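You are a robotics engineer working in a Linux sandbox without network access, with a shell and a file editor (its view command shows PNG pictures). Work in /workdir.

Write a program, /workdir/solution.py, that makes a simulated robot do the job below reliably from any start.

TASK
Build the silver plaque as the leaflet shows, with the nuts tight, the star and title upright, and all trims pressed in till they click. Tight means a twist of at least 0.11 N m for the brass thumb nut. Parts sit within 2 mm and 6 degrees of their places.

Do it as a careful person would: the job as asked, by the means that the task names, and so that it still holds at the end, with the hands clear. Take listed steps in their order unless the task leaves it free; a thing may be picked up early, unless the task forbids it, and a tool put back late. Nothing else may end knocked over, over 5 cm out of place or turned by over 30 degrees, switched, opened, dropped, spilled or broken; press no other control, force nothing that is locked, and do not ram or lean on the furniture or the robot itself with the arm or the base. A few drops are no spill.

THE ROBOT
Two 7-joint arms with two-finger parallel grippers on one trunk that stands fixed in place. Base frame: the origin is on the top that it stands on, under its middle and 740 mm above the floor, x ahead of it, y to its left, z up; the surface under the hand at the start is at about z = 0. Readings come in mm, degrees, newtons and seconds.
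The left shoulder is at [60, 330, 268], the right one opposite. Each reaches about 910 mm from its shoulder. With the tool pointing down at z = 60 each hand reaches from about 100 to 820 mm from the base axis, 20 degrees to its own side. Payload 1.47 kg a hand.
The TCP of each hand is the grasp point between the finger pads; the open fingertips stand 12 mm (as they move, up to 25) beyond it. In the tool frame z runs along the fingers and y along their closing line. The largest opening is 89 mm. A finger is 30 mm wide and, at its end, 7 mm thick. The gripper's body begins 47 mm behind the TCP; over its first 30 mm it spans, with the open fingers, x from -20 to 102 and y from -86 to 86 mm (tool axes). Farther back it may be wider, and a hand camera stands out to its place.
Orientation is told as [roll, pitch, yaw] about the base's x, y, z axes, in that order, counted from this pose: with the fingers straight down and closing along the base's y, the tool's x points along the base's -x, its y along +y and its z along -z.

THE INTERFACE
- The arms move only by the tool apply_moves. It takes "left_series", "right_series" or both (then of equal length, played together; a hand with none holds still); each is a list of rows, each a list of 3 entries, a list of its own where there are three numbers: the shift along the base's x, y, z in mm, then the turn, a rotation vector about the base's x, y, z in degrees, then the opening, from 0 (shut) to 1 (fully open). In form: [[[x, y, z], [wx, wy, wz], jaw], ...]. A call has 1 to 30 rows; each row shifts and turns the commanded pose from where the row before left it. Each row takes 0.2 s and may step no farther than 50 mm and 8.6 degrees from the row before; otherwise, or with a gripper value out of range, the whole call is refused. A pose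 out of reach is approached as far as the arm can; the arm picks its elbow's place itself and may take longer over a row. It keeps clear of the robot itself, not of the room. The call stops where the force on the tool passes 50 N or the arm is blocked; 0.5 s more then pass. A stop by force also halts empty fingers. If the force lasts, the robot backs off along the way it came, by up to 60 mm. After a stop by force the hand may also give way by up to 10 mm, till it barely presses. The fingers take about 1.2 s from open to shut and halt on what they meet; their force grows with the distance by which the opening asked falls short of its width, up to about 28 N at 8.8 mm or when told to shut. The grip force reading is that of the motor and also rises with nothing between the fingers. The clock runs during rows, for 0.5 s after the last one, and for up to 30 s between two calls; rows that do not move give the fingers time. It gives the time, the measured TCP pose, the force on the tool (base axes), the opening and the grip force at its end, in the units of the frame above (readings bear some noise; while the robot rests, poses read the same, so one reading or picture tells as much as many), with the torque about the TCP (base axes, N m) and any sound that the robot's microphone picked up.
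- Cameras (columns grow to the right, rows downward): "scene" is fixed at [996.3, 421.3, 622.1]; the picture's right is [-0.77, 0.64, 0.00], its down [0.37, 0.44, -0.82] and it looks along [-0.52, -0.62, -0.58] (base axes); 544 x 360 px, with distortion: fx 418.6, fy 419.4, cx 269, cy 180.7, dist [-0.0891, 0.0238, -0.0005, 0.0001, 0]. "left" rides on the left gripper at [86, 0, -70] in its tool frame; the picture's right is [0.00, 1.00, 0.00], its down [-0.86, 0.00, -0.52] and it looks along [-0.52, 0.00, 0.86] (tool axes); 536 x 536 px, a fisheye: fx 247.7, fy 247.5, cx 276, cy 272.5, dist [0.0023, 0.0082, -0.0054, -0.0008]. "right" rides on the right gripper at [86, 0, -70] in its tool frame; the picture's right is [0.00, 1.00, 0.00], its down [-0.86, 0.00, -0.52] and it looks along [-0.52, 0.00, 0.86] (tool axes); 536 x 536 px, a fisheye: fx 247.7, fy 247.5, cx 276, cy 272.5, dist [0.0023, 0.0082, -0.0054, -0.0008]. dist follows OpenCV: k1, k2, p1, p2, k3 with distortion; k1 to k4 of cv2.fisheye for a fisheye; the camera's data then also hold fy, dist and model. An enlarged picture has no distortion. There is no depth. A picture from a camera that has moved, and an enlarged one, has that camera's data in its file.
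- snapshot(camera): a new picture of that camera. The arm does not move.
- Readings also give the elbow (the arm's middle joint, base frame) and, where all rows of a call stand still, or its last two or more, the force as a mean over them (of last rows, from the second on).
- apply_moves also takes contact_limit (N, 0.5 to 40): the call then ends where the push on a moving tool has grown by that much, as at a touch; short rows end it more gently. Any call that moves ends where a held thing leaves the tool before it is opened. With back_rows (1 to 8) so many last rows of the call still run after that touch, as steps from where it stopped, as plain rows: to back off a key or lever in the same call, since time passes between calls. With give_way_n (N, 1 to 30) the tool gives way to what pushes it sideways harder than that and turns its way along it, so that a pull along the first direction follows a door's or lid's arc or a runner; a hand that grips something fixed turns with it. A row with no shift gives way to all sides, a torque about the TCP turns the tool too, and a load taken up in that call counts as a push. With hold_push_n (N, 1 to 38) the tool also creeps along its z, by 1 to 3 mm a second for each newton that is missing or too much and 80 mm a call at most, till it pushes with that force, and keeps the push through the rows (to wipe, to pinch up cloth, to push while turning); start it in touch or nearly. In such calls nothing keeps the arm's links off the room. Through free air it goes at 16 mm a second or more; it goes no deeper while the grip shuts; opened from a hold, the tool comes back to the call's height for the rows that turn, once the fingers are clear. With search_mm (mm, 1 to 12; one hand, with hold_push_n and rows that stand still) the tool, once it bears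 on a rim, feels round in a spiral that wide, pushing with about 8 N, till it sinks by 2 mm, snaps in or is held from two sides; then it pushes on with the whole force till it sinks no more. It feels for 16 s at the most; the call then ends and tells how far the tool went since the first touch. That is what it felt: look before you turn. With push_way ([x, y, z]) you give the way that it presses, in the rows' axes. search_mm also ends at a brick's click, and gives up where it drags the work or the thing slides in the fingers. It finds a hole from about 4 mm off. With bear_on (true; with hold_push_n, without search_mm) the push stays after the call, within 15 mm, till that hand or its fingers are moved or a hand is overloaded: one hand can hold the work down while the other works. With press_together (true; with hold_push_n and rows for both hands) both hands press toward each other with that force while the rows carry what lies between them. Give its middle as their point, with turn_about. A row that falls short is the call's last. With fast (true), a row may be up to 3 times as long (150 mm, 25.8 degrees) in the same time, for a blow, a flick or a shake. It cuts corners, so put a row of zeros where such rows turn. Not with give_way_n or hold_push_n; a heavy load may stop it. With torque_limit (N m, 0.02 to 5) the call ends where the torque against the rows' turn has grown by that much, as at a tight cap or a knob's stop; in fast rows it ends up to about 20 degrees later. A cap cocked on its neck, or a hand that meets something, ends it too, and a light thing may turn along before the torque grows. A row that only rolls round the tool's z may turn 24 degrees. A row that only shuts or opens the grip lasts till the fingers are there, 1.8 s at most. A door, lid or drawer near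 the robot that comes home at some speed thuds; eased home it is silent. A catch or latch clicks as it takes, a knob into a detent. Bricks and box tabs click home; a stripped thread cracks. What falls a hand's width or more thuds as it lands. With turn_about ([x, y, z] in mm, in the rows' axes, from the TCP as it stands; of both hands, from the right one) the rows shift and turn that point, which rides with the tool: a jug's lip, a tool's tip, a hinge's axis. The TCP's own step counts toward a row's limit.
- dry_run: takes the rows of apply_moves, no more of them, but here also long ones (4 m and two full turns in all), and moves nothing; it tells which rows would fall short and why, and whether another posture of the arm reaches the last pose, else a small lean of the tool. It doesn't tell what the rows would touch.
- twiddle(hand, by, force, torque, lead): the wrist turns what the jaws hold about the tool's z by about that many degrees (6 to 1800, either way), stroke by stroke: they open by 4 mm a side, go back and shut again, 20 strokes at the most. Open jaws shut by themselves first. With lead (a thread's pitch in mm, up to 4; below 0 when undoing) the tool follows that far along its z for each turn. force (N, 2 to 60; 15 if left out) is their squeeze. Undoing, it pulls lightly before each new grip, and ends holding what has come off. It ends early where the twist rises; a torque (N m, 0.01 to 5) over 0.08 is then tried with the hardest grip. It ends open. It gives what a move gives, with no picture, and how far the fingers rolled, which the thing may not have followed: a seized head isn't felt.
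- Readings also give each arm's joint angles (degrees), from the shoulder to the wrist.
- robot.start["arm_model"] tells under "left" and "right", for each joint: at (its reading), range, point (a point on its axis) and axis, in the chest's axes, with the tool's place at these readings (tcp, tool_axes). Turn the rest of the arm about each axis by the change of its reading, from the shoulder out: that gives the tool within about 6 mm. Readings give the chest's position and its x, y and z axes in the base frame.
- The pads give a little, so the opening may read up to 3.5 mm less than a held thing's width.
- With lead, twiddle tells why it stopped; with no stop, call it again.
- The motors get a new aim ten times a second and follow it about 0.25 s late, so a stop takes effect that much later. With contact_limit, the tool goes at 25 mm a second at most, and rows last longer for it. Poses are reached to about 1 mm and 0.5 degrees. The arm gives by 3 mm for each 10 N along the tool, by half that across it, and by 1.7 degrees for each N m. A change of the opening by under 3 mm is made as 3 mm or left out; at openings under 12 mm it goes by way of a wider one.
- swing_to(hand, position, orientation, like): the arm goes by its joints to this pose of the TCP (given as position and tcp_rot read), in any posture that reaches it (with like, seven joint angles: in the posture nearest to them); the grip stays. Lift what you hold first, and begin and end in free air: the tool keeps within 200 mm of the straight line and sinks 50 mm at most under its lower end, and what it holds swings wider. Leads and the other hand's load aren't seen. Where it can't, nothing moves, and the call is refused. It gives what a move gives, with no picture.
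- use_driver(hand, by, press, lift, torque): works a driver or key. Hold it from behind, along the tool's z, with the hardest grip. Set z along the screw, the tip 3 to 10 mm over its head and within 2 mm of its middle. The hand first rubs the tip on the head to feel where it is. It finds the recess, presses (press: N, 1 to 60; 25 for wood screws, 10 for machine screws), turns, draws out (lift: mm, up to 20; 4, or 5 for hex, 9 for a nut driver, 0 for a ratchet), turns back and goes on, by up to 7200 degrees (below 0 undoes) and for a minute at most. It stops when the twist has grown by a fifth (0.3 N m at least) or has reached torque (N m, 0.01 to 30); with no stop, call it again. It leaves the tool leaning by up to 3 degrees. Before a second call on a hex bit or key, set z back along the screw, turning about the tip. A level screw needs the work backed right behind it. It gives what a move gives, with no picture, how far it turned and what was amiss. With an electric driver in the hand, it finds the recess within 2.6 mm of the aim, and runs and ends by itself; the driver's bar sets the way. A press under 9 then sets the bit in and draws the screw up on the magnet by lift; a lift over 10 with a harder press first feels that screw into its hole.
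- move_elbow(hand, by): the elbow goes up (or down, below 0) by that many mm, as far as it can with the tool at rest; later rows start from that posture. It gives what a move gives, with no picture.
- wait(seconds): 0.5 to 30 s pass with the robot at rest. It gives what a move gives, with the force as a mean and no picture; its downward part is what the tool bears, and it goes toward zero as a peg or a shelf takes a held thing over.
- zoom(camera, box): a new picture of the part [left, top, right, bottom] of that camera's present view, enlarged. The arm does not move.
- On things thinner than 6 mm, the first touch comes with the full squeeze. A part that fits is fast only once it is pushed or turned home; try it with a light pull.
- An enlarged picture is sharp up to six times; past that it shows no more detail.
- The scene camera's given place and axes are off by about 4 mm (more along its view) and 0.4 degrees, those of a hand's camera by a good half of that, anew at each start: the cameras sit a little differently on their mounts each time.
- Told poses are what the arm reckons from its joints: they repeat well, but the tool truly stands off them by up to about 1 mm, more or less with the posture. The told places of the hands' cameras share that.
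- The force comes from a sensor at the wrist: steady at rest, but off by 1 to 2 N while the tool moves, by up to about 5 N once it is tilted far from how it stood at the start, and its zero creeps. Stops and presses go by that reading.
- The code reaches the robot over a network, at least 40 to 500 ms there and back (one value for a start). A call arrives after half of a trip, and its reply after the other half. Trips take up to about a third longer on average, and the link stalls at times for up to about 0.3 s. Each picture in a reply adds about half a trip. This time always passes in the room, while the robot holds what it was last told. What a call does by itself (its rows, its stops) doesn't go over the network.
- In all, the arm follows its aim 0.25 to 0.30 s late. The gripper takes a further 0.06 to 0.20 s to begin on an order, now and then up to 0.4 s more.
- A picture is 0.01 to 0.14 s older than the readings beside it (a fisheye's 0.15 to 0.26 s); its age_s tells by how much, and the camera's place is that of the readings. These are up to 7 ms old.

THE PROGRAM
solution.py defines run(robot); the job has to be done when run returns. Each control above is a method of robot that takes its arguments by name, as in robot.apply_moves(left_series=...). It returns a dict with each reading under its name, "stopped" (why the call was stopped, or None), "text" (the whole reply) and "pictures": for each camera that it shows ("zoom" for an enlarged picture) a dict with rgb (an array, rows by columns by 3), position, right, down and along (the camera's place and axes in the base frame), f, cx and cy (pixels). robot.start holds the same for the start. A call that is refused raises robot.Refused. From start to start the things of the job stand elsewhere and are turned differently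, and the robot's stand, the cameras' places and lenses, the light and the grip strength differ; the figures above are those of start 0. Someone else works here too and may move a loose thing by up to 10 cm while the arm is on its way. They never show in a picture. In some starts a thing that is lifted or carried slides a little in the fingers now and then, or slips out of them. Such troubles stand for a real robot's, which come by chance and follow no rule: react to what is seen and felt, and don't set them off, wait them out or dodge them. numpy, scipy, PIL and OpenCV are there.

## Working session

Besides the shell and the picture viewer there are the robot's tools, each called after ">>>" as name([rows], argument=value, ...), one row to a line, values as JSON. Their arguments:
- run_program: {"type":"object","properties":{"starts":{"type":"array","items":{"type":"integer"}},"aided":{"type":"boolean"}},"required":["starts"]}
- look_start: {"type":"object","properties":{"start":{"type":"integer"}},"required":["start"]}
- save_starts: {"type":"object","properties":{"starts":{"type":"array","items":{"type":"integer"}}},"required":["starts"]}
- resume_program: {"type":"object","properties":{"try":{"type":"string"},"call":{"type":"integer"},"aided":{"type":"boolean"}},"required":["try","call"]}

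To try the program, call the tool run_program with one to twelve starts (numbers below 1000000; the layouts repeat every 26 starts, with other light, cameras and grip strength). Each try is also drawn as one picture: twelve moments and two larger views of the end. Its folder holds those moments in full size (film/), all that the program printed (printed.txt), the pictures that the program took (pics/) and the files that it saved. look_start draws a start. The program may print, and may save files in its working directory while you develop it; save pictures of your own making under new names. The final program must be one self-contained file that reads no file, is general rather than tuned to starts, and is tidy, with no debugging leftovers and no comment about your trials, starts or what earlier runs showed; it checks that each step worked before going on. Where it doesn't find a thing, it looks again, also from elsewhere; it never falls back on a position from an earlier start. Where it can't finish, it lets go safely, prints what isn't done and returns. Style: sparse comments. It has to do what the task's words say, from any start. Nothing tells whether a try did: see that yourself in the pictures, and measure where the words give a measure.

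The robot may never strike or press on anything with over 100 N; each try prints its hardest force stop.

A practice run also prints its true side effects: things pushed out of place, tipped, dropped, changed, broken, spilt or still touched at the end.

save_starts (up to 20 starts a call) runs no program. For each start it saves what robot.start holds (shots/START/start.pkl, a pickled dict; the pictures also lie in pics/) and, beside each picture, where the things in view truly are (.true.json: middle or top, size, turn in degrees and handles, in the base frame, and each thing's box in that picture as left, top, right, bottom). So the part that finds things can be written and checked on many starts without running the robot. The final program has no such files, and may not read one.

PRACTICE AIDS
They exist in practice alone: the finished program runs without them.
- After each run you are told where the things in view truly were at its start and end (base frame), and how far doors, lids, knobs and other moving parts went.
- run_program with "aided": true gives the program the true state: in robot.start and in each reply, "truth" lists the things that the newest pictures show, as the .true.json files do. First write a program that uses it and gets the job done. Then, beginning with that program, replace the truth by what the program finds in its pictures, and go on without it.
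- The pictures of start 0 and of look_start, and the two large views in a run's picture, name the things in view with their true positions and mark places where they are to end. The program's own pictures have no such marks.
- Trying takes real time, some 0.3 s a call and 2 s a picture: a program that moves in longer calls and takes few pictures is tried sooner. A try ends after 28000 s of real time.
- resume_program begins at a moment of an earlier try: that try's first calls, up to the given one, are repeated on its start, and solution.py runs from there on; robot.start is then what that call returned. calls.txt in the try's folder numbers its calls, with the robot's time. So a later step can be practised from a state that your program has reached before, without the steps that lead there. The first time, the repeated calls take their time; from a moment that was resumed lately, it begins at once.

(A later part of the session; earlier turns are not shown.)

```bash
cd /workdir && wc -l src/*.py && cat build.sh && ls runs | tail -30
```

```text
    89 src/a_geometry.py
   269 src/b_vision.py
   135 src/c_parts.py
   315 src/d_finding.py
   282 src/e_arm.py
   192 src/f_planning.py
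   291 src/g_bench.py
   575 src/h_job.py
  2148 total
#!/bin/bash
# usage: build.sh [dev entry files...]
cd /workdir; cat src/*.py "$@" > solution.py; cat src/*.py > dev/sol.py; python3 -m py_compile solution.py && wc -l solution.py
034_start16
034_start18
034_start19
034_start2
034_start4
034_start7
036_start73
036_start74
036_start75
036_start76
036_start77
036_start79
036_start80
036_start81
036_start83
036_start84
036_start85
036_start86
037_start0
037_start1
037_start12
037_start14
037_start17
037_start20
037_start22
037_start24
037_start3
037_start4
037_start6
037_start9
```

```bash
cd /workdir && cat src/g_bench.py
```

```text
class Part:
    def __init__(self, kind, at, quality):
        self.kind, self.at, self.quality, self.misses = kind, at, quality, 0

    @property
    def face_down(self):
        """Whether it is the star or the title and cannot be righted by leaning the hand."""
        return bool(self.kind.period) and tilt_of(self.at) > 140


class Bench:
    """What lies where on the table, as the hands' cameras show it."""

    def __init__(self, rig):
        self.left, self.right = rig.left, rig.right
        self.plaque, self.tray, self.upturned = None, None, False
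        self.sheets, self.laid, self.loose, self.fitted = {}, [], [], []

    def obstacles(self, without=None):
        things = [(self.tray, loop) for loop in TRAY_LOOPS]
        things += [(self.plaque, oblong(170, 126, BOARD))]
        things += [(self.plaque @ sheet.seat, bar) for sheet in self.laid for bar in sheet.bars]
        things += [(self.plaque, ring(3.2, POST_TOP, 12, *corner)) for corner in CORNERS]
        things += [(self.plaque, ring(2.6, PIN_TOP, 12, WINDOW_X)), (self.plaque, ring(5.0, SHOULDER, 12, WINDOW_X))]
        things += [(self.plaque @ seat, kind.points) for kind, seat in self.fitted]
        things += [(at, sheet.points) for sheet, at in self.sheets.items() if sheet is not without]
        return Obstacles(things + [(part.at, part.kind.points) for part in self.loose if part is not without])

    @property
    def front(self):
        return max([BOARD] + [sheet.seat[2, 3] + SHEET for sheet in self.laid])

    def overviews(self, arm):
        """Wide views of the table: from where the hand is, then from other places."""
        if arm.aim[2, 3] < SAFE_HEIGHT:
            arm.travel(upright(arm.aim, 135))
        yield arm.look()
        for x, y in ((470, 300), (470, 50), (600, -50), (420, 400), (360, -200)):
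            yield self.overview(arm, x, y * arm.sign)

    @staticmethod
    def overview(arm, x, y):
        return arm.look_from(overhead(arm, (x, y), 270))

    @staticmethod
    def laid_out(view, z):
        return TopView(view, (290, view.place[1] - 400), (690, view.place[1] + 400), z, 2.0)

    def find_tray(self):
        for view in self.overviews(self.left):
            found = self.laid_out(view, 7).outlines(TRAY_LOOPS, ["silver"])
            if found and found[0][0] > 0.6:
                self.tray = shifted(found[0][1], -UP * 7)
                return
        raise Trouble("the tray is not to be seen")

    def spot_plaque(self, view):
        found = self.laid_out(view, 16).outlines(BOARD_LOOPS, ["board"], 180)
        resting = [at for at in self.sheets.values() if at[2, 3] == CARD_REST]
        return [shifted(at, -UP * 16) for _, at in found
                if at[0, 3] < 640 and all(apart(at, other) > 60 for other in resting)][:2]

    def fit_plaque(self, arm, rough):
        """Looks closely at the board, and tells whether it is there."""
        covered = any(apart(at, rough) < 110 and at[2, 3] > self.front + 5 for at in self.sheets.values())
        view = arm.look_from(overhead(arm, rough[:3, 3], 270 if covered else 135),
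                             carry(rough, around(BOARD_SOLID.points, 14)))
        view.hide([carry(at, sheet.points) for sheet, at in self.sheets.items()])
        at, quality = rough, 0.0
        # Two opposite edges alone make a fair fit, so anything less than a good one is tried from the sides too.
        for shift in ((0, 0), (20, 0), (-20, 0), (0, 20), (0, -20)):
            if quality < 0.7:
                at, quality = surest([(at, quality)] + [
                    fit([view], BOARD_SOLID, rough @ flat(*shift, 0), (9, 9, 1, 0, 0, 5), reaches, board_edge)
                    for reaches in ((4, 2, 1, 1), (12, 7, 4, 2, 1, 1))])
        stayed = self.plaque is not None and apart(at, self.plaque) < 3
        if quality < (0.35 if stayed else 0.52) or abs(at[2, 3]) > 3.5:
            return False
        turned = [at, at @ flat(0, 0, 0, 180)]
        if self.plaque is None:
            # The middle post, which stands out against the smooth wood, is nearer to the top end.
            marks = [crispness(view, carry(a, POST_HEAD)) for a in turned]
            if max(marks) < max(6, 2.5 * min(marks)):
                return False
        else:
            marks = [a[:3, 0] @ self.plaque[:3, 0] for a in turned]
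        self.plaque = shifted(turned[int(np.argmax(marks))], -UP * at[2, 3])
        return True

    def see_plaque(self, arm):
        if self.plaque is not None and self.fit_plaque(arm, self.plaque):
            return
        for view in self.overviews(arm):
            for rough in self.spot_plaque(view):
                if self.fit_plaque(arm, rough) or any(self.fit_plaque(arm, at) for at in self.spot_plaque(arm.look())[:1]):
                    return
        raise Trouble("the plaque back is not to be seen")

    def sight(self, arm, target):
        """Corrects the plaque's pose by the posts or holes that the held part goes to, as far as they show."""
        view = arm.look(carry(self.plaque, around(target.points, 14)))
        view.hide([carry(view.tool @ arm.load.held, arm.load.kind.points)])
        if view.shows(view.project(carry(self.plaque, target.points))).mean() < 0.2:
            return
        loose = (1.5, 1.5, 0, 0, 0, np.ptp(target.points[:, 0]) > 50)
        at, quality = surest(fit([view], target, self.plaque, loose, (reach, 1.3, 0.8, 0.8),
                                 first_edge if target is FRONT_FACE else any_edge) for reach in (1.3, 2.5))
        if quality < 0.4:
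            raise Trouble("the plaque is not where it was")
        self.plaque = at

    def spot_sheet(self, view, sheet, levels, colours):
        """(score, pose) of what looks like the sheet, best first; what is known to be another sheet scores less."""
        others = {**{other: self.plaque @ other.seat for other in self.laid}, **self.sheets}
        taken = [at @ flat(WINDOW_X * (sheet is MIRROR), 0, 0) for other, at in others.items() if other is not sheet]
        found = [(score - 0.3 * any(apart(at, other) < 14 for other in taken), shifted(at, -UP * sheet.height))
                 for z in levels for score, at in self.laid_out(view, z).outlines(sheet.loops, colours, sheet.period)]
        places = []
        for score, at in sorted(found, key=lambda f: -f[0]):
            if 325 < at[0, 3] < 655 and all(apart(at, other) > 25 for _, other in places):
                places.append((score, at))
        return places

    def spot_leaning(self, view, sheet, colours):
        """(score, pose) of what looks like the sheet on the slopes that rest against the plaque."""
        rim = np.vstack([oblong(170, 126, BOARD), oblong(134, 90, self.front), np.c_[CORNERS, [POST_TOP] * 4]])
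        found = []
        for way, tilt in itertools.product(range(0, 360, 30), (45, 65)):
            axes = turn(UP * way) @ turn((0, tilt, 0))
            props = rim[rim[:, 2] < np.ptp(sheet.points[:, 1]) * np.sin(np.radians(tilt))]
            slope = self.plaque @ pose(axes[:, 2] * (props @ axes[:, 2]).max(), axes)
            seen = view.within(slope)
            if seen.place[2] > 0.5 * norm(seen.place):
                top = TopView(seen, (-95, -140), (115, 140), sheet.height, 2.0)
                found += [(score, slope @ shifted(at, -UP * sheet.height))
                          for score, at in top.outlines(sheet.loops, colours, sheet.period)]
        return sorted(((score, at) for score, at in found if 10 < at[2, 3] < 75 and apart(at, self.plaque) < 125),
                      key=lambda f: -f[0])

    def spot_sheets(self, view):
        for sheet in sorted(SHEETS, key=lambda s: s is MIRROR):
            found = self.spot_sheet(view, sheet, [CARD_REST + SHEET], [sheet.colour])
            if found and found[0][0] > 0.55:
                self.sheets[sheet] = found[0][1]

    @staticmethod
    def resting(arm, sheet, rough):
        """A close view of the sheet, and its pose if it lies on its rests."""
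        view = arm.look_from(overhead(arm, carry(rough, UP * 70), max(135, rough[2, 3] + 110)),
                             carry(rough, around(sheet.points, 18)))
        level = flat(*rough[:2, 3], CARD_REST, yaw_of(rough))
        at, quality = surest(fit([view], sheet.face, level, (9, 9, 2, 0, 0, 4), (reach, 5, 3, 2, 1, 1))
                             for reach in (5, 10))
        rests = quality > 0.68 and abs(at[2, 3] - CARD_REST) < (1.8 if arm.mount.known else 11)
        return view, flat(*at[:2, 3], CARD_REST, yaw_of(at)) if rests and side_shown(view, sheet, at) else None

    def fit_sheet(self, arm, sheet, rough):
        """Looks closely at the sheet, from three sides if it is off its rests, and tells whether it is there."""
        view, at = self.resting(arm, sheet, rough)
        if at is None:
            over = (*carry(rough, UP * 100)[:2], max(160, rough[2, 3] + 125))
            views = [view] + [arm.look_from(pose(over, tool_axes(yaw * arm.sign)), carry(rough, around(sheet.points, 18)))
                              for yaw in (80, 180)]
            at, quality = locate_sheet(views, sheet, rough)
            covered = apart(at, self.plaque) < 30 and at[2, 3] < sheet.seat[2, 3] - 2.5
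            if quality < 0.55 or covered or not side_shown(view, sheet, at):
                return False
        self.sheets[sheet], self.upturned = at, side_shown(view, sheet, at) == "back"
        return True

    def see_sheet(self, arm, sheet):
        if sheet in self.sheets and self.fit_sheet(arm, sheet, self.sheets.pop(sheet)):
            return self.sheets[sheet]
        colours = [sheet.colour] + ["brown"] * (sheet is not MIRROR)
        for view in self.overviews(arm):
            found = self.spot_sheet(view, sheet, (5, 19, 40, 62), colours) + self.spot_leaning(view, sheet, colours)[:1]
            if any(self.fit_sheet(arm, sheet, rough) for _, rough in sorted(found, key=lambda f: -f[0])[:2]):
                return self.sheets[sheet]
        raise Trouble(f"the {sheet.name} is not to be seen")

    def calibrate(self, arm):
        """Finds how the camera sits on the hand, from views of one card at different rolls of the wrist."""
        for sheet in (BLUE, BROWN, RED) if arm is self.left else (BROWN, RED, BLUE):
            at = self.resting(arm, sheet, self.sheets[sheet])[1] if sheet in self.sheets else None
            if at is None:
                continue
            views = []
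            for yaw, height, over in ((65, 130, 1), (65, 150, 0), (150, 150, 0), (235, 150, 0), (250, 130, 1)):
                axes = tool_axes(yaw * arm.sign)
                views.append(arm.look_from(pose((*at[:2, 3], height) - axes @ (over * CAMERA[0, 3], 0, 0), axes),
                                           carry(at, around(sheet.points, 12))))
            at, quality = calibrate(views, sheet.face, at, (9, 9, 0.1, 0.1, 0.1, 3), (9, 5, 3, 2, 1, 1))
            arm.mount.known = quality > 0.6
            if arm.mount.known:
                return
            arm.mount.fix = np.eye(4)
        self.spot_sheets(self.overview(arm, 470, -200))
        raise Trouble("no card shows well enough to check the camera by")

    def examine(self, kind, rough, doubt=False):
        """The small part near rough, seen from three sides, or from five if there is doubt; else None."""
        arm, frame, views = self.left, around(rough[None], 38 if kind.period else 24), []
        for yaws in ((70, 160, 245), (115, 205)):
            views += [arm.look_from(pose((*rough[:2], max(SAFE_HEIGHT, rough[2] + 85)), tool_axes(yaw)), frame, 36)
                      for yaw in sorted(yaws, reverse=yaw_of_tool(arm.aim) % 360 > 160)]
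            at, quality = locate(views, kind, rough)
            if quality < 0.3 or (quality > 0.6 and not doubt):
                break
        if quality <= 0.4 or any(apart(at, self.plaque @ seat) < 7 for _, seat in self.fitted):
            return None
        floor = self.obstacles().level_under(at[:3, 3])
        gap = min((level - at[2, 3] for level in (floor, floor + kind.depth)), key=abs)
        return Part(kind, shifted(at, UP * gap) if tilt_of(at) < 1 and abs(gap) < 2.2 else at, quality)

    def look_again(self, part):
        self.loose.remove(part)
        found = self.examine(part.kind, carry(part.at, part.kind.middle), part.misses > 0)
        if found is None or any(apart(found.at, other.at) < 8 for other in self.loose):
            raise Trouble(f"the {part.kind.name} is no longer where it was")
        part.at, part.quality = found.at, found.quality
        self.loose.append(part)

    def wanted(self, kind):
        return kind.count - sum(other is kind for other, _ in self.fitted)

    def missing(self):
        return [kind for kind in KINDS if sum(part.kind is kind for part in self.loose) < self.wanted(kind)]

    def tile(self, x, y, yaw):
        """A view of a piece of the table, and the small parts that show in it."""
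        view = self.left.look_from(pose((x, y, 230), tool_axes(yaw)), around(np.array([[x, y, 10.0]]), 105), 36)
        bare = copy.copy(view)
        bare.hidden = view.hidden.copy()
        bare.hide([carry(self.plaque, box((-85, 85), (-63, 63), (0, BOARD))),
                   carry(self.plaque, box((-67, 67), (-45, 45), (BOARD, self.front)))]
                  + [carry(self.plaque @ seat, kind.points) for kind, seat in self.fitted]
                  + [carry(at, sheet.points) for sheet, at in self.sheets.items()])
        return view, TopView(bare, (max(x - 120, 305), y - 130), (x + 120, y + 130), 10).small_parts()

    def on_plaque(self, yaw):
        """The small parts that show on the plaque from that side."""
        middle = self.plaque[:3, 3]
        view = self.left.look_from(pose((*middle[:2], 200), tool_axes(yaw)), carry(self.plaque, around(BOARD_SOLID.points)))
        view.hide([carry(self.plaque @ seat, kind.points) for kind, seat in self.fitted])
        return [found for found in TopView(view, middle - 105, middle + 105, self.front + 5).small_parts()
                if (abs(carry(inverse(self.plaque), found[2][:3, 3])[:2]) < (95, 73)).all()]

    def take_in(self, sightings, known, kinds, alike=True):
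        """Adds the sighted parts of these kinds; those not known to lie there are looked at closely."""
        places = []
        for kind, _, at in sorted(sightings, key=lambda found: -found[1]):
            if not any(other.covers(there, at[:3, 3]) for other, there in places):
                places.append((kind, at))
        # A part on its edge may have looked like another of its colour.
        places = [(kind, at) for seen, at in places for kind in kinds
                  if kind is seen or (alike and kind.colour == seen.colour
                                      and all(apart(at, part.at) > 20 for part in self.loose))]
        while places:
            kind, at = places.pop(int(np.argmin([apart(at, self.left.aim) for _, at in places])))
            same = [part for part in known + self.loose
                    if part.kind is kind and norm(carry(part.at, kind.middle)[:2] - at[:2, 3]) < 6]
            part = same[0] if same else self.examine(kind, at[:3, 3])
            if part and not any(apart(part.at, other.at) < 8 for other in self.loose):
                self.loose.append(part)

    def survey(self):
        """Finds the small parts: round the tray first, and farther off while any is missing."""
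        known, self.loose = self.loose, []
        y = self.tray[1, 3]
        views, found = zip(*(self.tile(*place, 180) for place in
                             ((400, y - 90), (560, y - 90), (560, y + 90), (400, y + 90))))
        tray, quality = fit(views, TRAY_FACE, self.tray, (9, 9, 0, 0, 0, 4), (9, 5, 3, 2, 1.5))
        if quality < 0.25:
            self.find_tray()
            raise Trouble("the tray has moved")
        if apart(tray, self.tray) > 1.5:
            known = []
        self.tray = tray
        self.take_in(sum(found, []), known, [kind for kind in KINDS if self.wanted(kind)], alike=False)
        self.take_in(sum(found, []), [], [kind for kind in self.missing() if kind.period])
        if self.missing():
            self.see_plaque(self.left)
        for yaw in (90, 170, 250):
            if self.missing():
                self.take_in(self.on_plaque(yaw), [], self.missing())
        for dy, x, yaw in ((-130, 430, 240), (-130, 590, 120), (-330, 590, 120), (-330, 430, 120),
                           (70, 430, 110), (70, 600, 240), (250, 560, 180), (250, 400, 180)):
            if self.missing():
                self.take_in(self.tile(x, y + dy, yaw)[1], [], self.missing())
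```

```bash
cd /workdir && cat src/h_job.py
```

```text
FIRST_TURN = 200.0  # by which a nut is turned as it is set on its post


class Job:
    def __init__(self, robot):
        self.rig = Rig(robot)
        self.left, self.right = self.rig.left, self.rig.right
        self.bench = Bench(self.rig)
        self.stale, self.clicks, self.foiled = True, 0, []

    def steps(self):
        """(what is to be done, method, arguments), in the leaflet's order."""
        steps = [("finding the parts", self.find_parts), ("setting the small parts upright", self.tidy_all),
                 ("readying the right hand", self.change_hands)]
        steps += [(sheet.name, self.lay, sheet) for sheet in SHEETS]
        steps += [("parking the right hand", self.park, self.right)]
        steps += [("collar", self.put_collar, flat(*corner, FRONT)) for corner in CORNERS]
        steps += [("nut", self.put_nut, flat(*corner, NUT_BASE)) for corner in CORNERS]
        return steps + [(kind.name, self.put_trim, kind, seat) for kind, seat in TRIMS]

    def persist(self, name, step, *arguments):
        for _ in range(7):
            try:
                step(*arguments)
                return True
            except Trouble as trouble:
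                print(f"{name}: {trouble}")
                self.let_go()
        return False

    def let_go(self):
        """Sets down what the hands hold and lifts them off the work."""
        self.stale = True
        for arm in (self.left, self.right):
            try:
                if arm.load and arm.gap >= arm.load.least - 4:
                    arm.rise()
                    self.put_back(arm)
            except Trouble as trouble:
                print(f"setting down: {trouble}")
            try:
                if arm.aim[2, 3] < SAFE_HEIGHT - 3 or arm.load:
                    self.release(arm, 5)
                    arm.travel(upright(arm.aim, max(SAFE_HEIGHT, arm.aim[2, 3])))
            except Trouble as trouble:
                print(f"backing off: {trouble}")

    def put_back(self, arm):
        arm.travel(shifted(arm.load.goal, UP * 25))
        arm.feel(27, 2.0, 1.5)
        self.release(arm, 6)

    def park(self, arm):
        goal = pose((450, -600 if arm is self.right else 420, 270), tool_axes(90 * arm.sign))
        if apart(goal, arm.aim) > 5:
            arm.travel(goal)

    def find_parts(self):
        bench, left = self.bench, self.left
        if not bench.sheets:
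            bench.spot_sheets(bench.overview(self.right, 470, -300))
        self.park(self.right)
        if bench.tray is None:
            bench.find_tray()
        left.opening = 36
        if not left.mount.known:
            bench.calibrate(left)
        bench.see_plaque(left)
        self.refresh()

    def change_hands(self):
        self.park(self.left)
        self.right.opening = 50
        self.bench.calibrate(self.right)

    def refresh(self):
        if self.stale:
            self.park(self.right)
            self.bench.survey()
            self.stale = False

    # Picking up and setting down

    def choose(self, options):
        """The best of the grips, with those counted down that are like one that has failed."""
        def promise(grip):
            return grip.score - sum(5 * ramp(norm(grip.goal[:3, 3] - goal[:3, 3]), 8, 0) for goal in self.foiled
                                    if abs(grip.goal[:3, 1] @ goal[:3, 1]) > 0.9)

        return max(options, key=promise, default=None)

    def close_on(self, arm, grip, above):
        """Feels its way round the part from that far above, and grips it."""
        self.foiled.append(grip.goal)
        way = grip.goal[:3, 2]
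        hover = shifted(grip.goal, -way * above)
        arm.go(hover, step=15)
        arm.settle(hover, 0.6)
        if arm.feel(above, 3.5, 2.5, way):
            if arm.off(grip.goal)[0] @ way > 1.5:
                raise Trouble(f"the fingers met something over the {grip.kind.name}")
            arm.feel(-1.0, way=way)
        arm.grip(grip.least - 7)
        if not grip.least - 3.5 < arm.gap < grip.width + (4 if grip.kind is STAR else 2.5):
            raise Trouble(f"the fingers missed the {grip.kind.name}")
        grip.held[:3, 3] += arm.off(grip.goal)[0] @ grip.goal[:3, :3] * (1, 0, 1)
        arm.load = grip

    def take(self, arm, grip, above):
        self.close_on(arm, grip, above)
        arm.rise()
        self.foiled.pop()

    @staticmethod
    def release(arm, spare):
        arm.load = None
        arm.grip(min(arm.gap + spare, 89))
        arm.rise()

    def confirm(self, part, grip):
        """Looks at the part from above the grip, and tells whether it still lies as it was thought to."""
        arm, kind = self.left, part.kind
        arm.travel(shifted(grip.goal, UP * 45), grip.opening)
        view = tinted(arm.look(around(carry(part.at, kind.points), 14)), kind.colour, part.at[:3, 3])
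        at, quality = fit([view], kind.solid, part.at, (1.5, 1.5, 0, 0, 0, 2 * bool(kind.period)), (3, 2, 1, 1),
                          tinted_edge)
        return apart(at, part.at) < 2 and (quality + coverage([view], kind, at)) / 2 > min(0.5, part.quality - 0.15)

    def pick(self, part, plan):
        """Picks the part up by the best grip that plan gives for it, if there is one."""
        grip = self.choose(plan(part))
        if grip and (part.misses or not self.confirm(part, grip)):
            self.bench.look_again(part)
            grip = self.choose(plan(part))
            if grip:
                self.left.travel(shifted(grip.goal, UP * 45), grip.opening)
        if grip:
            part.misses += 1
            top = carry(part.at, part.kind.points)[:, 2].max()
            self.take(self.left, grip, top + 5 + tip_reach(grip.width) - grip.goal[2, 3])
            self.bench.loose.remove(part)
        return grip

    def check_held(self, arm, grip):
        """Takes in by a look how the part sits in the fingers."""
        kind = grip.kind
        if kind in SHEETS:
            view = arm.look(carry(arm.at @ grip.held, around(kind.face.points))).riding()
            tries = [fit([view], kind.face, grip.held, (2, 1, 0.7, 1, 1, 1), (3, 2, 1, 1)),
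                     fit([view], kind.face, grip.held, (8, 2, 4, 3, 10, 3), (9, 6, 3, 2, 1, 1))]
        else:
            middle = carry(grip.held, kind.middle)
            view = tinted(arm.look(carry(arm.at, around(middle[None], 34))).riding(), kind.colour, middle)
            tries = [fit([view], kind.solid, grip.held, loose, reaches, tinted_edge) for loose, reaches in (
                ((1.5, 0.3, 0, 0, 0, 2 * (kind is STAR)), (3, 2, 1, 1)),
                ((6, 0.3, 3, 0, 12, 3 * (kind is STAR)), (7, 4, 2, 1, 1)))]
        held, quality = surest([tries[0], (tries[1][0], tries[1][1] - 0.12)])
        if quality > (0.6 if kind in SHEETS else 0.4):
            grip.held = held

    def hand_over(self, giver, taker):
        """Turns the held part over by passing it to the other hand."""
        kind, lay = giver.load.kind, giver.load.goal @ giver.load.held
        if kind in KINDS:
            lay = flat(*lay[:2, 3], carry(lay, kind.points)[:, 2].min() + kind.depth)
        giver.travel(pose((450, 25 * giver.sign, 190), tool_axes(90 * giver.sign, 88)))
        self.check_held(giver, giver.load)
        grip = counter_grip(taker, giver.load, giver.at)
        try:
            taker.travel(shifted(grip.goal, -180 * grip.goal[:3, 2]), grip.opening)
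            self.close_on(taker, grip, 14)
            grip.goal = lay @ inverse(grip.held)
        finally:
            free = giver if taker.load else taker
            free.load = None
            free.grip(free.gap + 8)
            free.go(shifted(free.aim, -180 * free.aim[:3, 2]), step=20)
            self.park(free)
        return grip

    def next_yaw(self, kind, at):
        """The yaw that the hand needs for the next pick of a part that lies so, or None if it has a choice."""
        if kind is TITLE and tilt_of(at) < 35:
            return yaw_of(at) - yaw_of(self.bench.plaque) + 90
        return bearing(at[:3, 2]) + 180 if 35 < tilt_of(at) < 150 else None

    def set_down(self, arm, lean):
        """Sets the held part on a free spot of the tray, with the hand leaning by so much."""
        grip, kind, bench = arm.load, arm.load.kind, self.bench
        obstacles, options = bench.obstacles(), []
        spots = carry(bench.tray, box(np.arange(-65, 130, 15), np.arange(-85, 86, 17), [TRAY]))
        margin = min(norm(kind.points[:, :2]).max(), 20)
        spots = [(obstacles.room(spot + np.vstack(rings((margin, 4), (margin / 2, 4)))), spot) for spot in spots]
        for yaw in arm.sign * (np.arange(70, 126, 18) if lean > 35 else np.arange(45, 270, 20)):
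            axes = tool_axes(yaw, lean)
            lies = pose(axes=axes) @ grip.held
            under = (*carry(lies, kind.middle)[:2], carry(lies, kind.points)[:, 2].min())
            for space, spot in spots:
                goal, then = pose(spot - under, axes), self.next_yaw(kind, lies)
                if space > 10 and (then is None or abs(wrap(then - self.left.middle(spot))) < 100):
                    room = obstacles.hand_room(goal, grip.width + 8)
                    if room > 2 and arm.strain(goal) < WRIST_RANGE:
                        effort = (apart(goal, arm.aim) + abs(wrap(yaw - yaw_of_tool(arm.aim))) / 2
                                  + 5 * max(norm(carry(goal, WRIST)[:2] - (380, 280 * arm.sign)) - 150, 0))
                        options.append((min(room, 5) + space / 4 - effort / 100, goal))
        if not options:
            raise Trouble(f"there is no free spot for the {kind.name}")
        grip.goal = max(options, key=lambda option: option[0])[1]
        arm.travel(shifted(grip.goal, UP * 22))
        arm.feel(16, 3.5, 3.0)
        if arm.at[2, 3] > grip.goal[2, 3] + 2:
            arm.feel(10, 2.0, 0.8)
        bench.loose.append(Part(kind, arm.at @ grip.held, 0.0))
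        self.release(arm, 8)
        self.park(self.right)
        bench.look_again(bench.loose[-1])

    def tidy_grips(self, part):
        offsets = (0,) if part.face_down else (-CORNER, -6, 0, 6, CORNER)
        for grip in grips(self.left, part.kind, part.at, square_holds, self.bench.obstacles(part), offsets,
                          (4.0, 2.5, 1.0, -0.3)):
            # A part with a flat underside falls upright by itself from a slant.
            slant = max(0, righting(grip)[1] - 24 * (part.kind.foot is None))
            grip.score -= slant / 8 + abs((part.at[:3, :3].T @ grip.goal[:3, 1])[2]) * 10
            yield grip

    def tidy(self, part):
        """Lifts a part that lies badly and sets it down better; tells whether it could be gripped."""
        grip = self.pick(part, self.tidy_grips)
        if grip and part.face_down:
            self.hand_over(self.left, self.right)
            self.set_down(self.right, 0)
        elif grip:
            self.set_down(self.left, righting(grip)[0])
        return bool(grip)

    def tidy_all(self):
        self.refresh()
        for _ in range(16):
            tilted = [part for part in self.bench.loose if tilt_of(part.at) > 5 and part.misses < 2]
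            if not any(self.tidy(part) for part in sorted(tilted, key=lambda p: apart(p.at, self.left.aim))):
                break

    def fetch(self, kind, seat):
        """Picks up a part of that kind so that it can be set on the seat."""
        bench, arm = self.bench, self.left

        def plan(part):
            if tilt_of(part.at) > 5:
                return []
            obstacles = bench.obstacles(part)
            return placeable(arm, grips(arm, kind, part.at, square_holds, obstacles, OFFSETS[kind], (4.0, 2.5, 1.0)),
                             bench.plaque @ seat, obstacles)

        self.refresh()
        for _ in range(7):
            parts = [part for part in bench.loose if part.kind is kind]
            parts.sort(key=lambda p: 3 * p.misses - 10 * min(p.quality, 0.6) - max((g.score for g in plan(p)), default=-9))
            if not parts:
                raise Trouble(f"no {kind.name} is to be seen")
            grip = self.pick(parts[0], plan)
            if grip:
                return grip
            if any(self.tidy(part) for part in parts):
                continue
            if not parts[0].misses:
                parts[0].misses += 1
                bench.look_again(parts[0])
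            elif not (self.make_room(parts[0]) or self.free(parts[0])):
                break
        raise Trouble(f"the {kind.name} lies where it cannot be gripped")

    def make_room(self, part):
        near = [other for other in self.bench.loose if other is not part and apart(other.at, part.at) < 45]
        return any(self.tidy(other) for other in sorted(near, key=lambda other: apart(other.at, part.at)))

    def free(self, part):
        """Gets a part out of a tight place, by any grip or by drawing it along under the fingertips."""
        arm, kind, bench = self.left, part.kind, self.bench
        grip = self.pick(part, lambda part: rough_grips(arm, kind, part.at, bench.obstacles(part)))
        if grip:
            self.set_down(arm, 0)
            return True
        for goal, shift in drags(arm, kind, part.at, bench.obstacles(part)):
            arm.travel(shifted(goal, UP * 15), 0)
            arm.feel(19, 2.5, 1.8)
            arm.play([arm.row(-1.2 * UP)] + [arm.row(shift / 6)] * 6, contact_limit=12)
            arm.rise()
            bench.look_again(part)
            return True
        return False

    # Fitting

    def insert(self, arm, grip, goal, rim, sink):
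        """Lowers the held part to goal. It meets a post or a hole at the height rim, and has to sink on from there."""
        bottom = carry(goal, grip.held[:3, 3])[2]
        hover = shifted(goal, UP * (rim - bottom + 2.5))
        arm.go(shifted(hover, UP * 8), hover, step=8)
        arm.settle(hover, 0.35, grip.held[:3, 3])

        def sunk():
            return rim - carry(arm.at, grip.held[:3, 3])[2]

        wanted = max(sink, rim - bottom - 1.2) if grip.kind in (*GEMS, TITLE) else sink
        if arm.feel(8.5) and sunk() < wanted:
            arm.press(9, lambda: sunk() > wanted)
        if sunk() < sink:
            arm.search(3.5)
        if sunk() < sink:
            raise Trouble(f"the {grip.kind.name} does not go in")
        if sunk() > 4 and arm.at[2, 3] > goal[2, 3] + 1:
            arm.feel(arm.at[2, 3] - goal[2, 3] + 1, 3.0, 2.0)

    @staticmethod
    def touch(arm, point, yaw, above, opening=0.0):
        """How far over the point the fingertips meet something."""
        goal = pose(point + UP * tip_reach(opening), tool_axes(yaw))
        arm.travel(shifted(goal, UP * above), opening)
        arm.feel(above + 4, 2.0, 1.8)
        return arm.at[2, 3] - goal[2, 3]

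    def square_yaw(self, arm, turned):
        """A yaw that is turned by so much against the plaque, or by half a turn more."""
        middle = arm.middle(self.bench.plaque[:3, 3])
        return middle + wrap(yaw_of(self.bench.plaque) + turned - middle, 180)

    def bring(self, arm, grip, seat, target, rim, sink, yaw):
        """Lowers the held part onto its seat, with the hand as near to that yaw as room allows."""
        bench, kind = self.bench, grip.kind

        def best(yaw):
            options = placings(arm, grip, bench.plaque @ seat, bench.obstacles())
            if not options or -grip.held[2, 2] < np.cos(np.radians(4 if kind is NUT else 12)):
                raise Trouble(f"the {kind.name} has shifted in the fingers")
            return max(options, key=lambda o: o[0] - abs(wrap(yaw_of_tool(o[1]) - yaw)) / 100)[1]

        bench.see_plaque(arm)
        above = shifted(best(yaw), UP * (POST_TOP + (40 if kind in SHEETS else 20) - seat[2, 3]))
        arm.travel(above, then=[pose(above[:3, 3], tool_axes(yaw - FIRST_TURN))] * (kind is NUT))
        # Part and seat are measured from one place, so that the camera's errors cancel.
        self.check_held(arm, grip)
        bench.sight(arm, target)
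        self.insert(arm, grip, best(yaw_of_tool(arm.aim)), rim, sink)
        if not kind.period:
            grip.held[1, 3] = 0
        dragged = (arm.at @ grip.held - bench.plaque @ seat)[:3, 3]
        bench.plaque = shifted(bench.plaque, dragged * (1, 1, 0))

    def lay(self, sheet):
        """Lays the sheet on the stack and pats it, on its ends too if it lies high."""
        arm, bench = self.right, self.bench
        self.park(self.left)
        if sheet in bench.laid:
            bench.see_plaque(arm)
        else:
            self.drop_in(sheet)
        for k, x in enumerate((0, 0) if sheet is MIRROR else (-22, 58, -56, -22)):
            point = carry(bench.plaque @ sheet.seat, (x, 0, sheet.height))
            high = self.touch(arm, point, self.square_yaw(arm, 90), POST_TOP + 8 - point[2], 20 * (sheet is MIRROR))
            if high > 2:
                arm.press(8)
            arm.rise()
            if k == 0 and high < 2:
                break
        if not -2.5 <= high <= 2:
            bench.laid.remove(sheet)
            bench.sheets[sheet] = shifted(bench.plaque @ sheet.seat, UP * max(high, 0))
            raise Trouble(f"the {sheet.name} is {high:.1f} mm off its height")

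    def drop_in(self, sheet):
        """Takes the sheet by its edges and lets it down over its posts, unless it is there already."""
        arm, bench = self.right, self.bench
        at = bench.see_sheet(arm, sheet)
        if at[2, 3] != CARD_REST:
            bench.see_plaque(arm)
        off = inverse(bench.plaque @ sheet.seat) @ at
        if norm(off[:3, 3]) < 2.5 and abs(wrap(yaw_of(off), sheet.period)) < 4 and tilt_of(off) < 2 and not bench.upturned:
            del bench.sheets[sheet]
            return bench.laid.append(sheet)
        obstacles = bench.obstacles(sheet)
        grip = self.choose(placeable(arm, sheet_grips(arm, sheet, at, obstacles), bench.plaque @ sheet.seat, obstacles))
        if not grip:
            raise Trouble(f"the {sheet.name} lies where it cannot be gripped")
        arm.travel(shifted(grip.goal, -35 * grip.goal[:3, 2]), grip.opening)
        self.take(arm, grip, 10)
        del bench.sheets[sheet]
        if tilt_of(at) > 3:
            arm.go(pose((*arm.aim[:2, 3], SAFE_HEIGHT + 2.5 * min(tilt_of(at), 35)), arm.aim[:3, :3]))
        if bench.upturned:
            arm, grip = self.left, self.hand_over(arm, self.left)
        self.bring(arm, grip, sheet.seat, corner_posts(CORNERS, LEDGE), PIN_TOP if sheet is MIRROR else POST_TOP, 3.5,
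                   yaw_of_tool(arm.aim))
        bench.laid.append(sheet)
        self.release(arm, 6)
        self.park(self.left)

    def has(self, kind, seat):
        return any(other is kind and at is seat for other, at in self.bench.fitted)

    def forget(self, seat):
        self.bench.fitted = [(kind, at) for kind, at in self.bench.fitted if at is not seat]

    def height_on(self, kind, seat):
        """How far over its seat the collar or nut on that post stands, by touch."""
        arm, top = self.left, carry(self.bench.plaque @ seat, UP * kind.height)
        if kind is NUT:
            return self.touch(arm, top, self.sweep(seat)[0], 16)
        return self.touch(arm, top, yaw_of_tool(arm.aim), 12, 9.5)

    def is_on(self, kind, seat):
        """Whether that post has its collar or nut; after trouble, one may have come off it or fallen onto it."""
        if self.stale:
            self.park(self.right)
            self.bench.see_plaque(self.left)
            self.forget(seat)
            if self.height_on(kind, seat) > -2.5:
                self.bench.fitted.append((kind, seat))
            self.left.rise()
        return self.has(kind, seat)

    def put_collar(self, seat):
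        arm, bench = self.left, self.bench
        if not self.is_on(COLLAR, seat):
            self.bring(arm, self.fetch(COLLAR, seat), seat, corner_posts([seat[:2, 3]], LEDGE), POST_TOP, 3.5, 90)
            bench.fitted.append((COLLAR, seat))
            self.release(arm, 6)
        high = self.height_on(COLLAR, seat)
        if high > 2:
            arm.press(10)
        arm.rise()
        if abs(high) > 2.5:
            raise Trouble(f"the collar is {high:.1f} mm off its height")

    def sweep(self, seat):
        """The first and the last yaw of a stroke over that post."""
        arm, place = self.left, carry(self.bench.plaque @ seat, UP * 28)
        yaws = list(arm.middle(place) + np.arange(140, -141, -10))
        obstacles = self.bench.obstacles()
        free = list(itertools.takewhile(
            lambda yaw: obstacles.hand_room(pose(place + UP * 20, tool_axes(yaw)), 24) > 5, yaws[6:]))
        return yaws[0], free[-1] if free else yaws[6]

    def put_nut(self, seat):
        arm, bench = self.left, self.bench
        if not self.is_on(NUT, seat):
            self.start_nut(seat)
        high = self.height_on(NUT, seat)
        arm.rise(8)
        if high < -2.5:
            raise Trouble("the nut is not on its post")
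        self.screw_down(seat, max(high, 0))
        bench.see_plaque(arm)
        high = self.touch(arm, carry(bench.plaque @ seat, UP * NUT.height), 90, 10)
        arm.rise()
        if abs(high) > 2:
            raise Trouble(f"the nut is {high:.1f} mm off its height")

    def start_nut(self, seat):
        """Sets a nut on its post and gives it a first turn about its own axis."""
        arm = self.left
        (first, last), lead = self.sweep(seat), shifted(seat, UP * (NUT_LEAD - NUT_BASE))
        grip = self.fetch(NUT, lead)
        self.bring(arm, grip, lead, corner_posts([seat[:2, 3]], NUT_BASE), POST_TOP, 1.2, first - 10)
        self.bench.fitted.append((NUT, seat))
        arm.load = None
        centre = inverse(pose(grip.held[:3, 3]))
        base, now = carry(arm.aim, grip.held[:3, 3]) - UP * 1.2, first + wrap(yaw_of_tool(arm.aim) - first + 150) - 150
        goals = [pose(base, tool_axes(yaw)) @ centre for yaw in np.arange(now, max(last, now - FIRST_TURN), -8)]
        arm.play(arm.rows(goals), goals[-1], torque_limit=0.15)
        self.release(arm, 7)

    def screw_down(self, seat, high):
        """Turns the nut down from that height over its seat, stroke by stroke, until it is tight."""
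        arm, width = self.left, NUT.ways[0][1]
        first, last = self.sweep(seat)
        count = int(np.ceil((first - last) / 23))
        angle, lead = (first - last) / count, (first - last) / 360

        def start():
            return pose(carry(self.bench.plaque @ seat, UP * (max(high, 0) + 3.5 + tip_reach(width))), tool_axes(first))

        arm.travel(shifted(start(), UP * 16), width + 7, [pose(start()[:3, 3], tool_axes(last))])
        arm.settle(shifted(start(), UP * 16), 0.35)
        if arm.feel(16, 4, 2.5):
            raise Trouble("the fingers do not get round the nut")
        for _ in range(int(4000 / (first - last))):
            shut, sink = width - 3, np.clip(high, 0, lead)
            rows = [arm.row(opening=shut), arm.row(-1.6 * UP, opening=shut)]
            rows += [arm.row(by=-angle * UP, opening=shut)] * count
            rows += [arm.row(), arm.row((1.6 - sink) * UP)] + [arm.row(by=angle * UP)] * count
            high -= lead
            if arm.play(rows, start(), torque_limit=0.11) or high < -2:
                arm.grip(width + 7)
                arm.go(pose(start()[:3, 3], tool_axes(yaw_of_tool(arm.aim))), start())
                tight = self.clinch(arm)
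                arm.grip(width + 7)
                if tight:
                    return arm.rise()
                arm.go(pose(start()[:3, 3], tool_axes(yaw_of_tool(arm.aim))), start())
        raise Trouble("the nut does not get tight")

    @staticmethod
    def clinch(arm):
        """Turns slowly with the hardest grip, pushing so that the plaque stays; tells whether the twist held twice."""
        arm.grip(0)
        stops = 0
        for _ in range(7):
            rows = [arm.row(-2.5 * UP)] + [arm.row(by=-2 * UP)] * 8 + [arm.row(2.5 * UP)]
            stopped = arm.play(rows, torque_limit=0.17)
            stops = stops + 1 if stopped and "torque" in stopped else 0
            if stops == 2:
                return True
        return False

    def put_trim(self, kind, seat):
        arm, bench = self.left, self.bench
        if not self.has(kind, seat) and not self.fell_in(kind, seat):
            grip, self.clicks = self.fetch(kind, seat), self.rig.clicks
            target, rim = (MIDDLE_POST, PIN_TOP) if kind is STAR else (FRONT_FACE, FRONT + kind.depth)
            self.bring(arm, grip, seat, target, rim, 2.0, 90)
            bench.fitted.append((kind, seat))
            self.release(arm, 4.5)
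        place = self.check_trim(kind, seat)
        yaw = self.square_yaw(arm, 90 if kind is TITLE else 0)
        high = self.touch(arm, carry(place, UP * kind.height), yaw, 12)
        if high < 3:
            arm.press(42, lambda: self.rig.clicks > self.clicks)
        arm.rise()
        if self.rig.clicks == self.clicks:
            high = self.touch(arm, carry(place, UP * kind.height), yaw, 8)
            arm.rise()
            if high > 1:
                raise Trouble(f"the {kind.name} has not gone home")
            print(f"{kind.name}: it is down, but no click was heard")

    def fell_in(self, kind, seat):
        """Whether a loose trim has dropped into its place; if so, it counts as put there."""
        self.refresh()
        for part in self.bench.loose:
            off = inverse(self.bench.plaque @ seat) @ part.at
            turned = wrap(yaw_of(off), 72 if kind is STAR else 360) if kind.period else 0
            if part.kind is kind and norm(off[:2, 3]) < 1.5 and off[2, 3] < 3.5 and tilt_of(off) < 6 and abs(turned) < 4:
                self.bench.loose.remove(part)
                self.bench.fitted.append((kind, seat))
                self.clicks = self.rig.clicks
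                return True
        return False

    def check_trim(self, kind, seat):
        """The trim's pose, after a look that shows it in its place and the right way up."""
        arm, bench = self.left, self.bench
        bench.see_plaque(arm)
        place = bench.plaque @ seat
        view = tinted(arm.look(around(carry(place, kind.points), 14)), kind.colour, place[:3, 3])
        at, quality = fit([view], kind.solid, place, (1.5, 1.5, 0, 0, 0, 5 * bool(kind.period)), (3, 2, 1, 1), tinted_edge)
        if kind is TITLE:
            reading, clearness = read_title([view], at)
            at = at @ flat(0, 0, 0, 180 * (clearness > 0.3 and reading[:3, 0] @ at[:3, 0] < 0))
        if quality < 0.3 or abs(yaw_of(inverse(place) @ at)) > 5:
            self.forget(seat)
            raise Trouble(f"the {kind.name} is not in its place")
        return at


def run(robot):
    job = Job(robot)
    steps = job.steps()
    while steps and job.persist(*steps[0]):
        steps.pop(0)
    for arm in (job.right, job.left):
        job.persist(f"parking the {arm.side} hand", job.park, arm)
    print("Not done: " + ", ".join(step[0] for step in steps) if steps else "The plaque is built.")
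```

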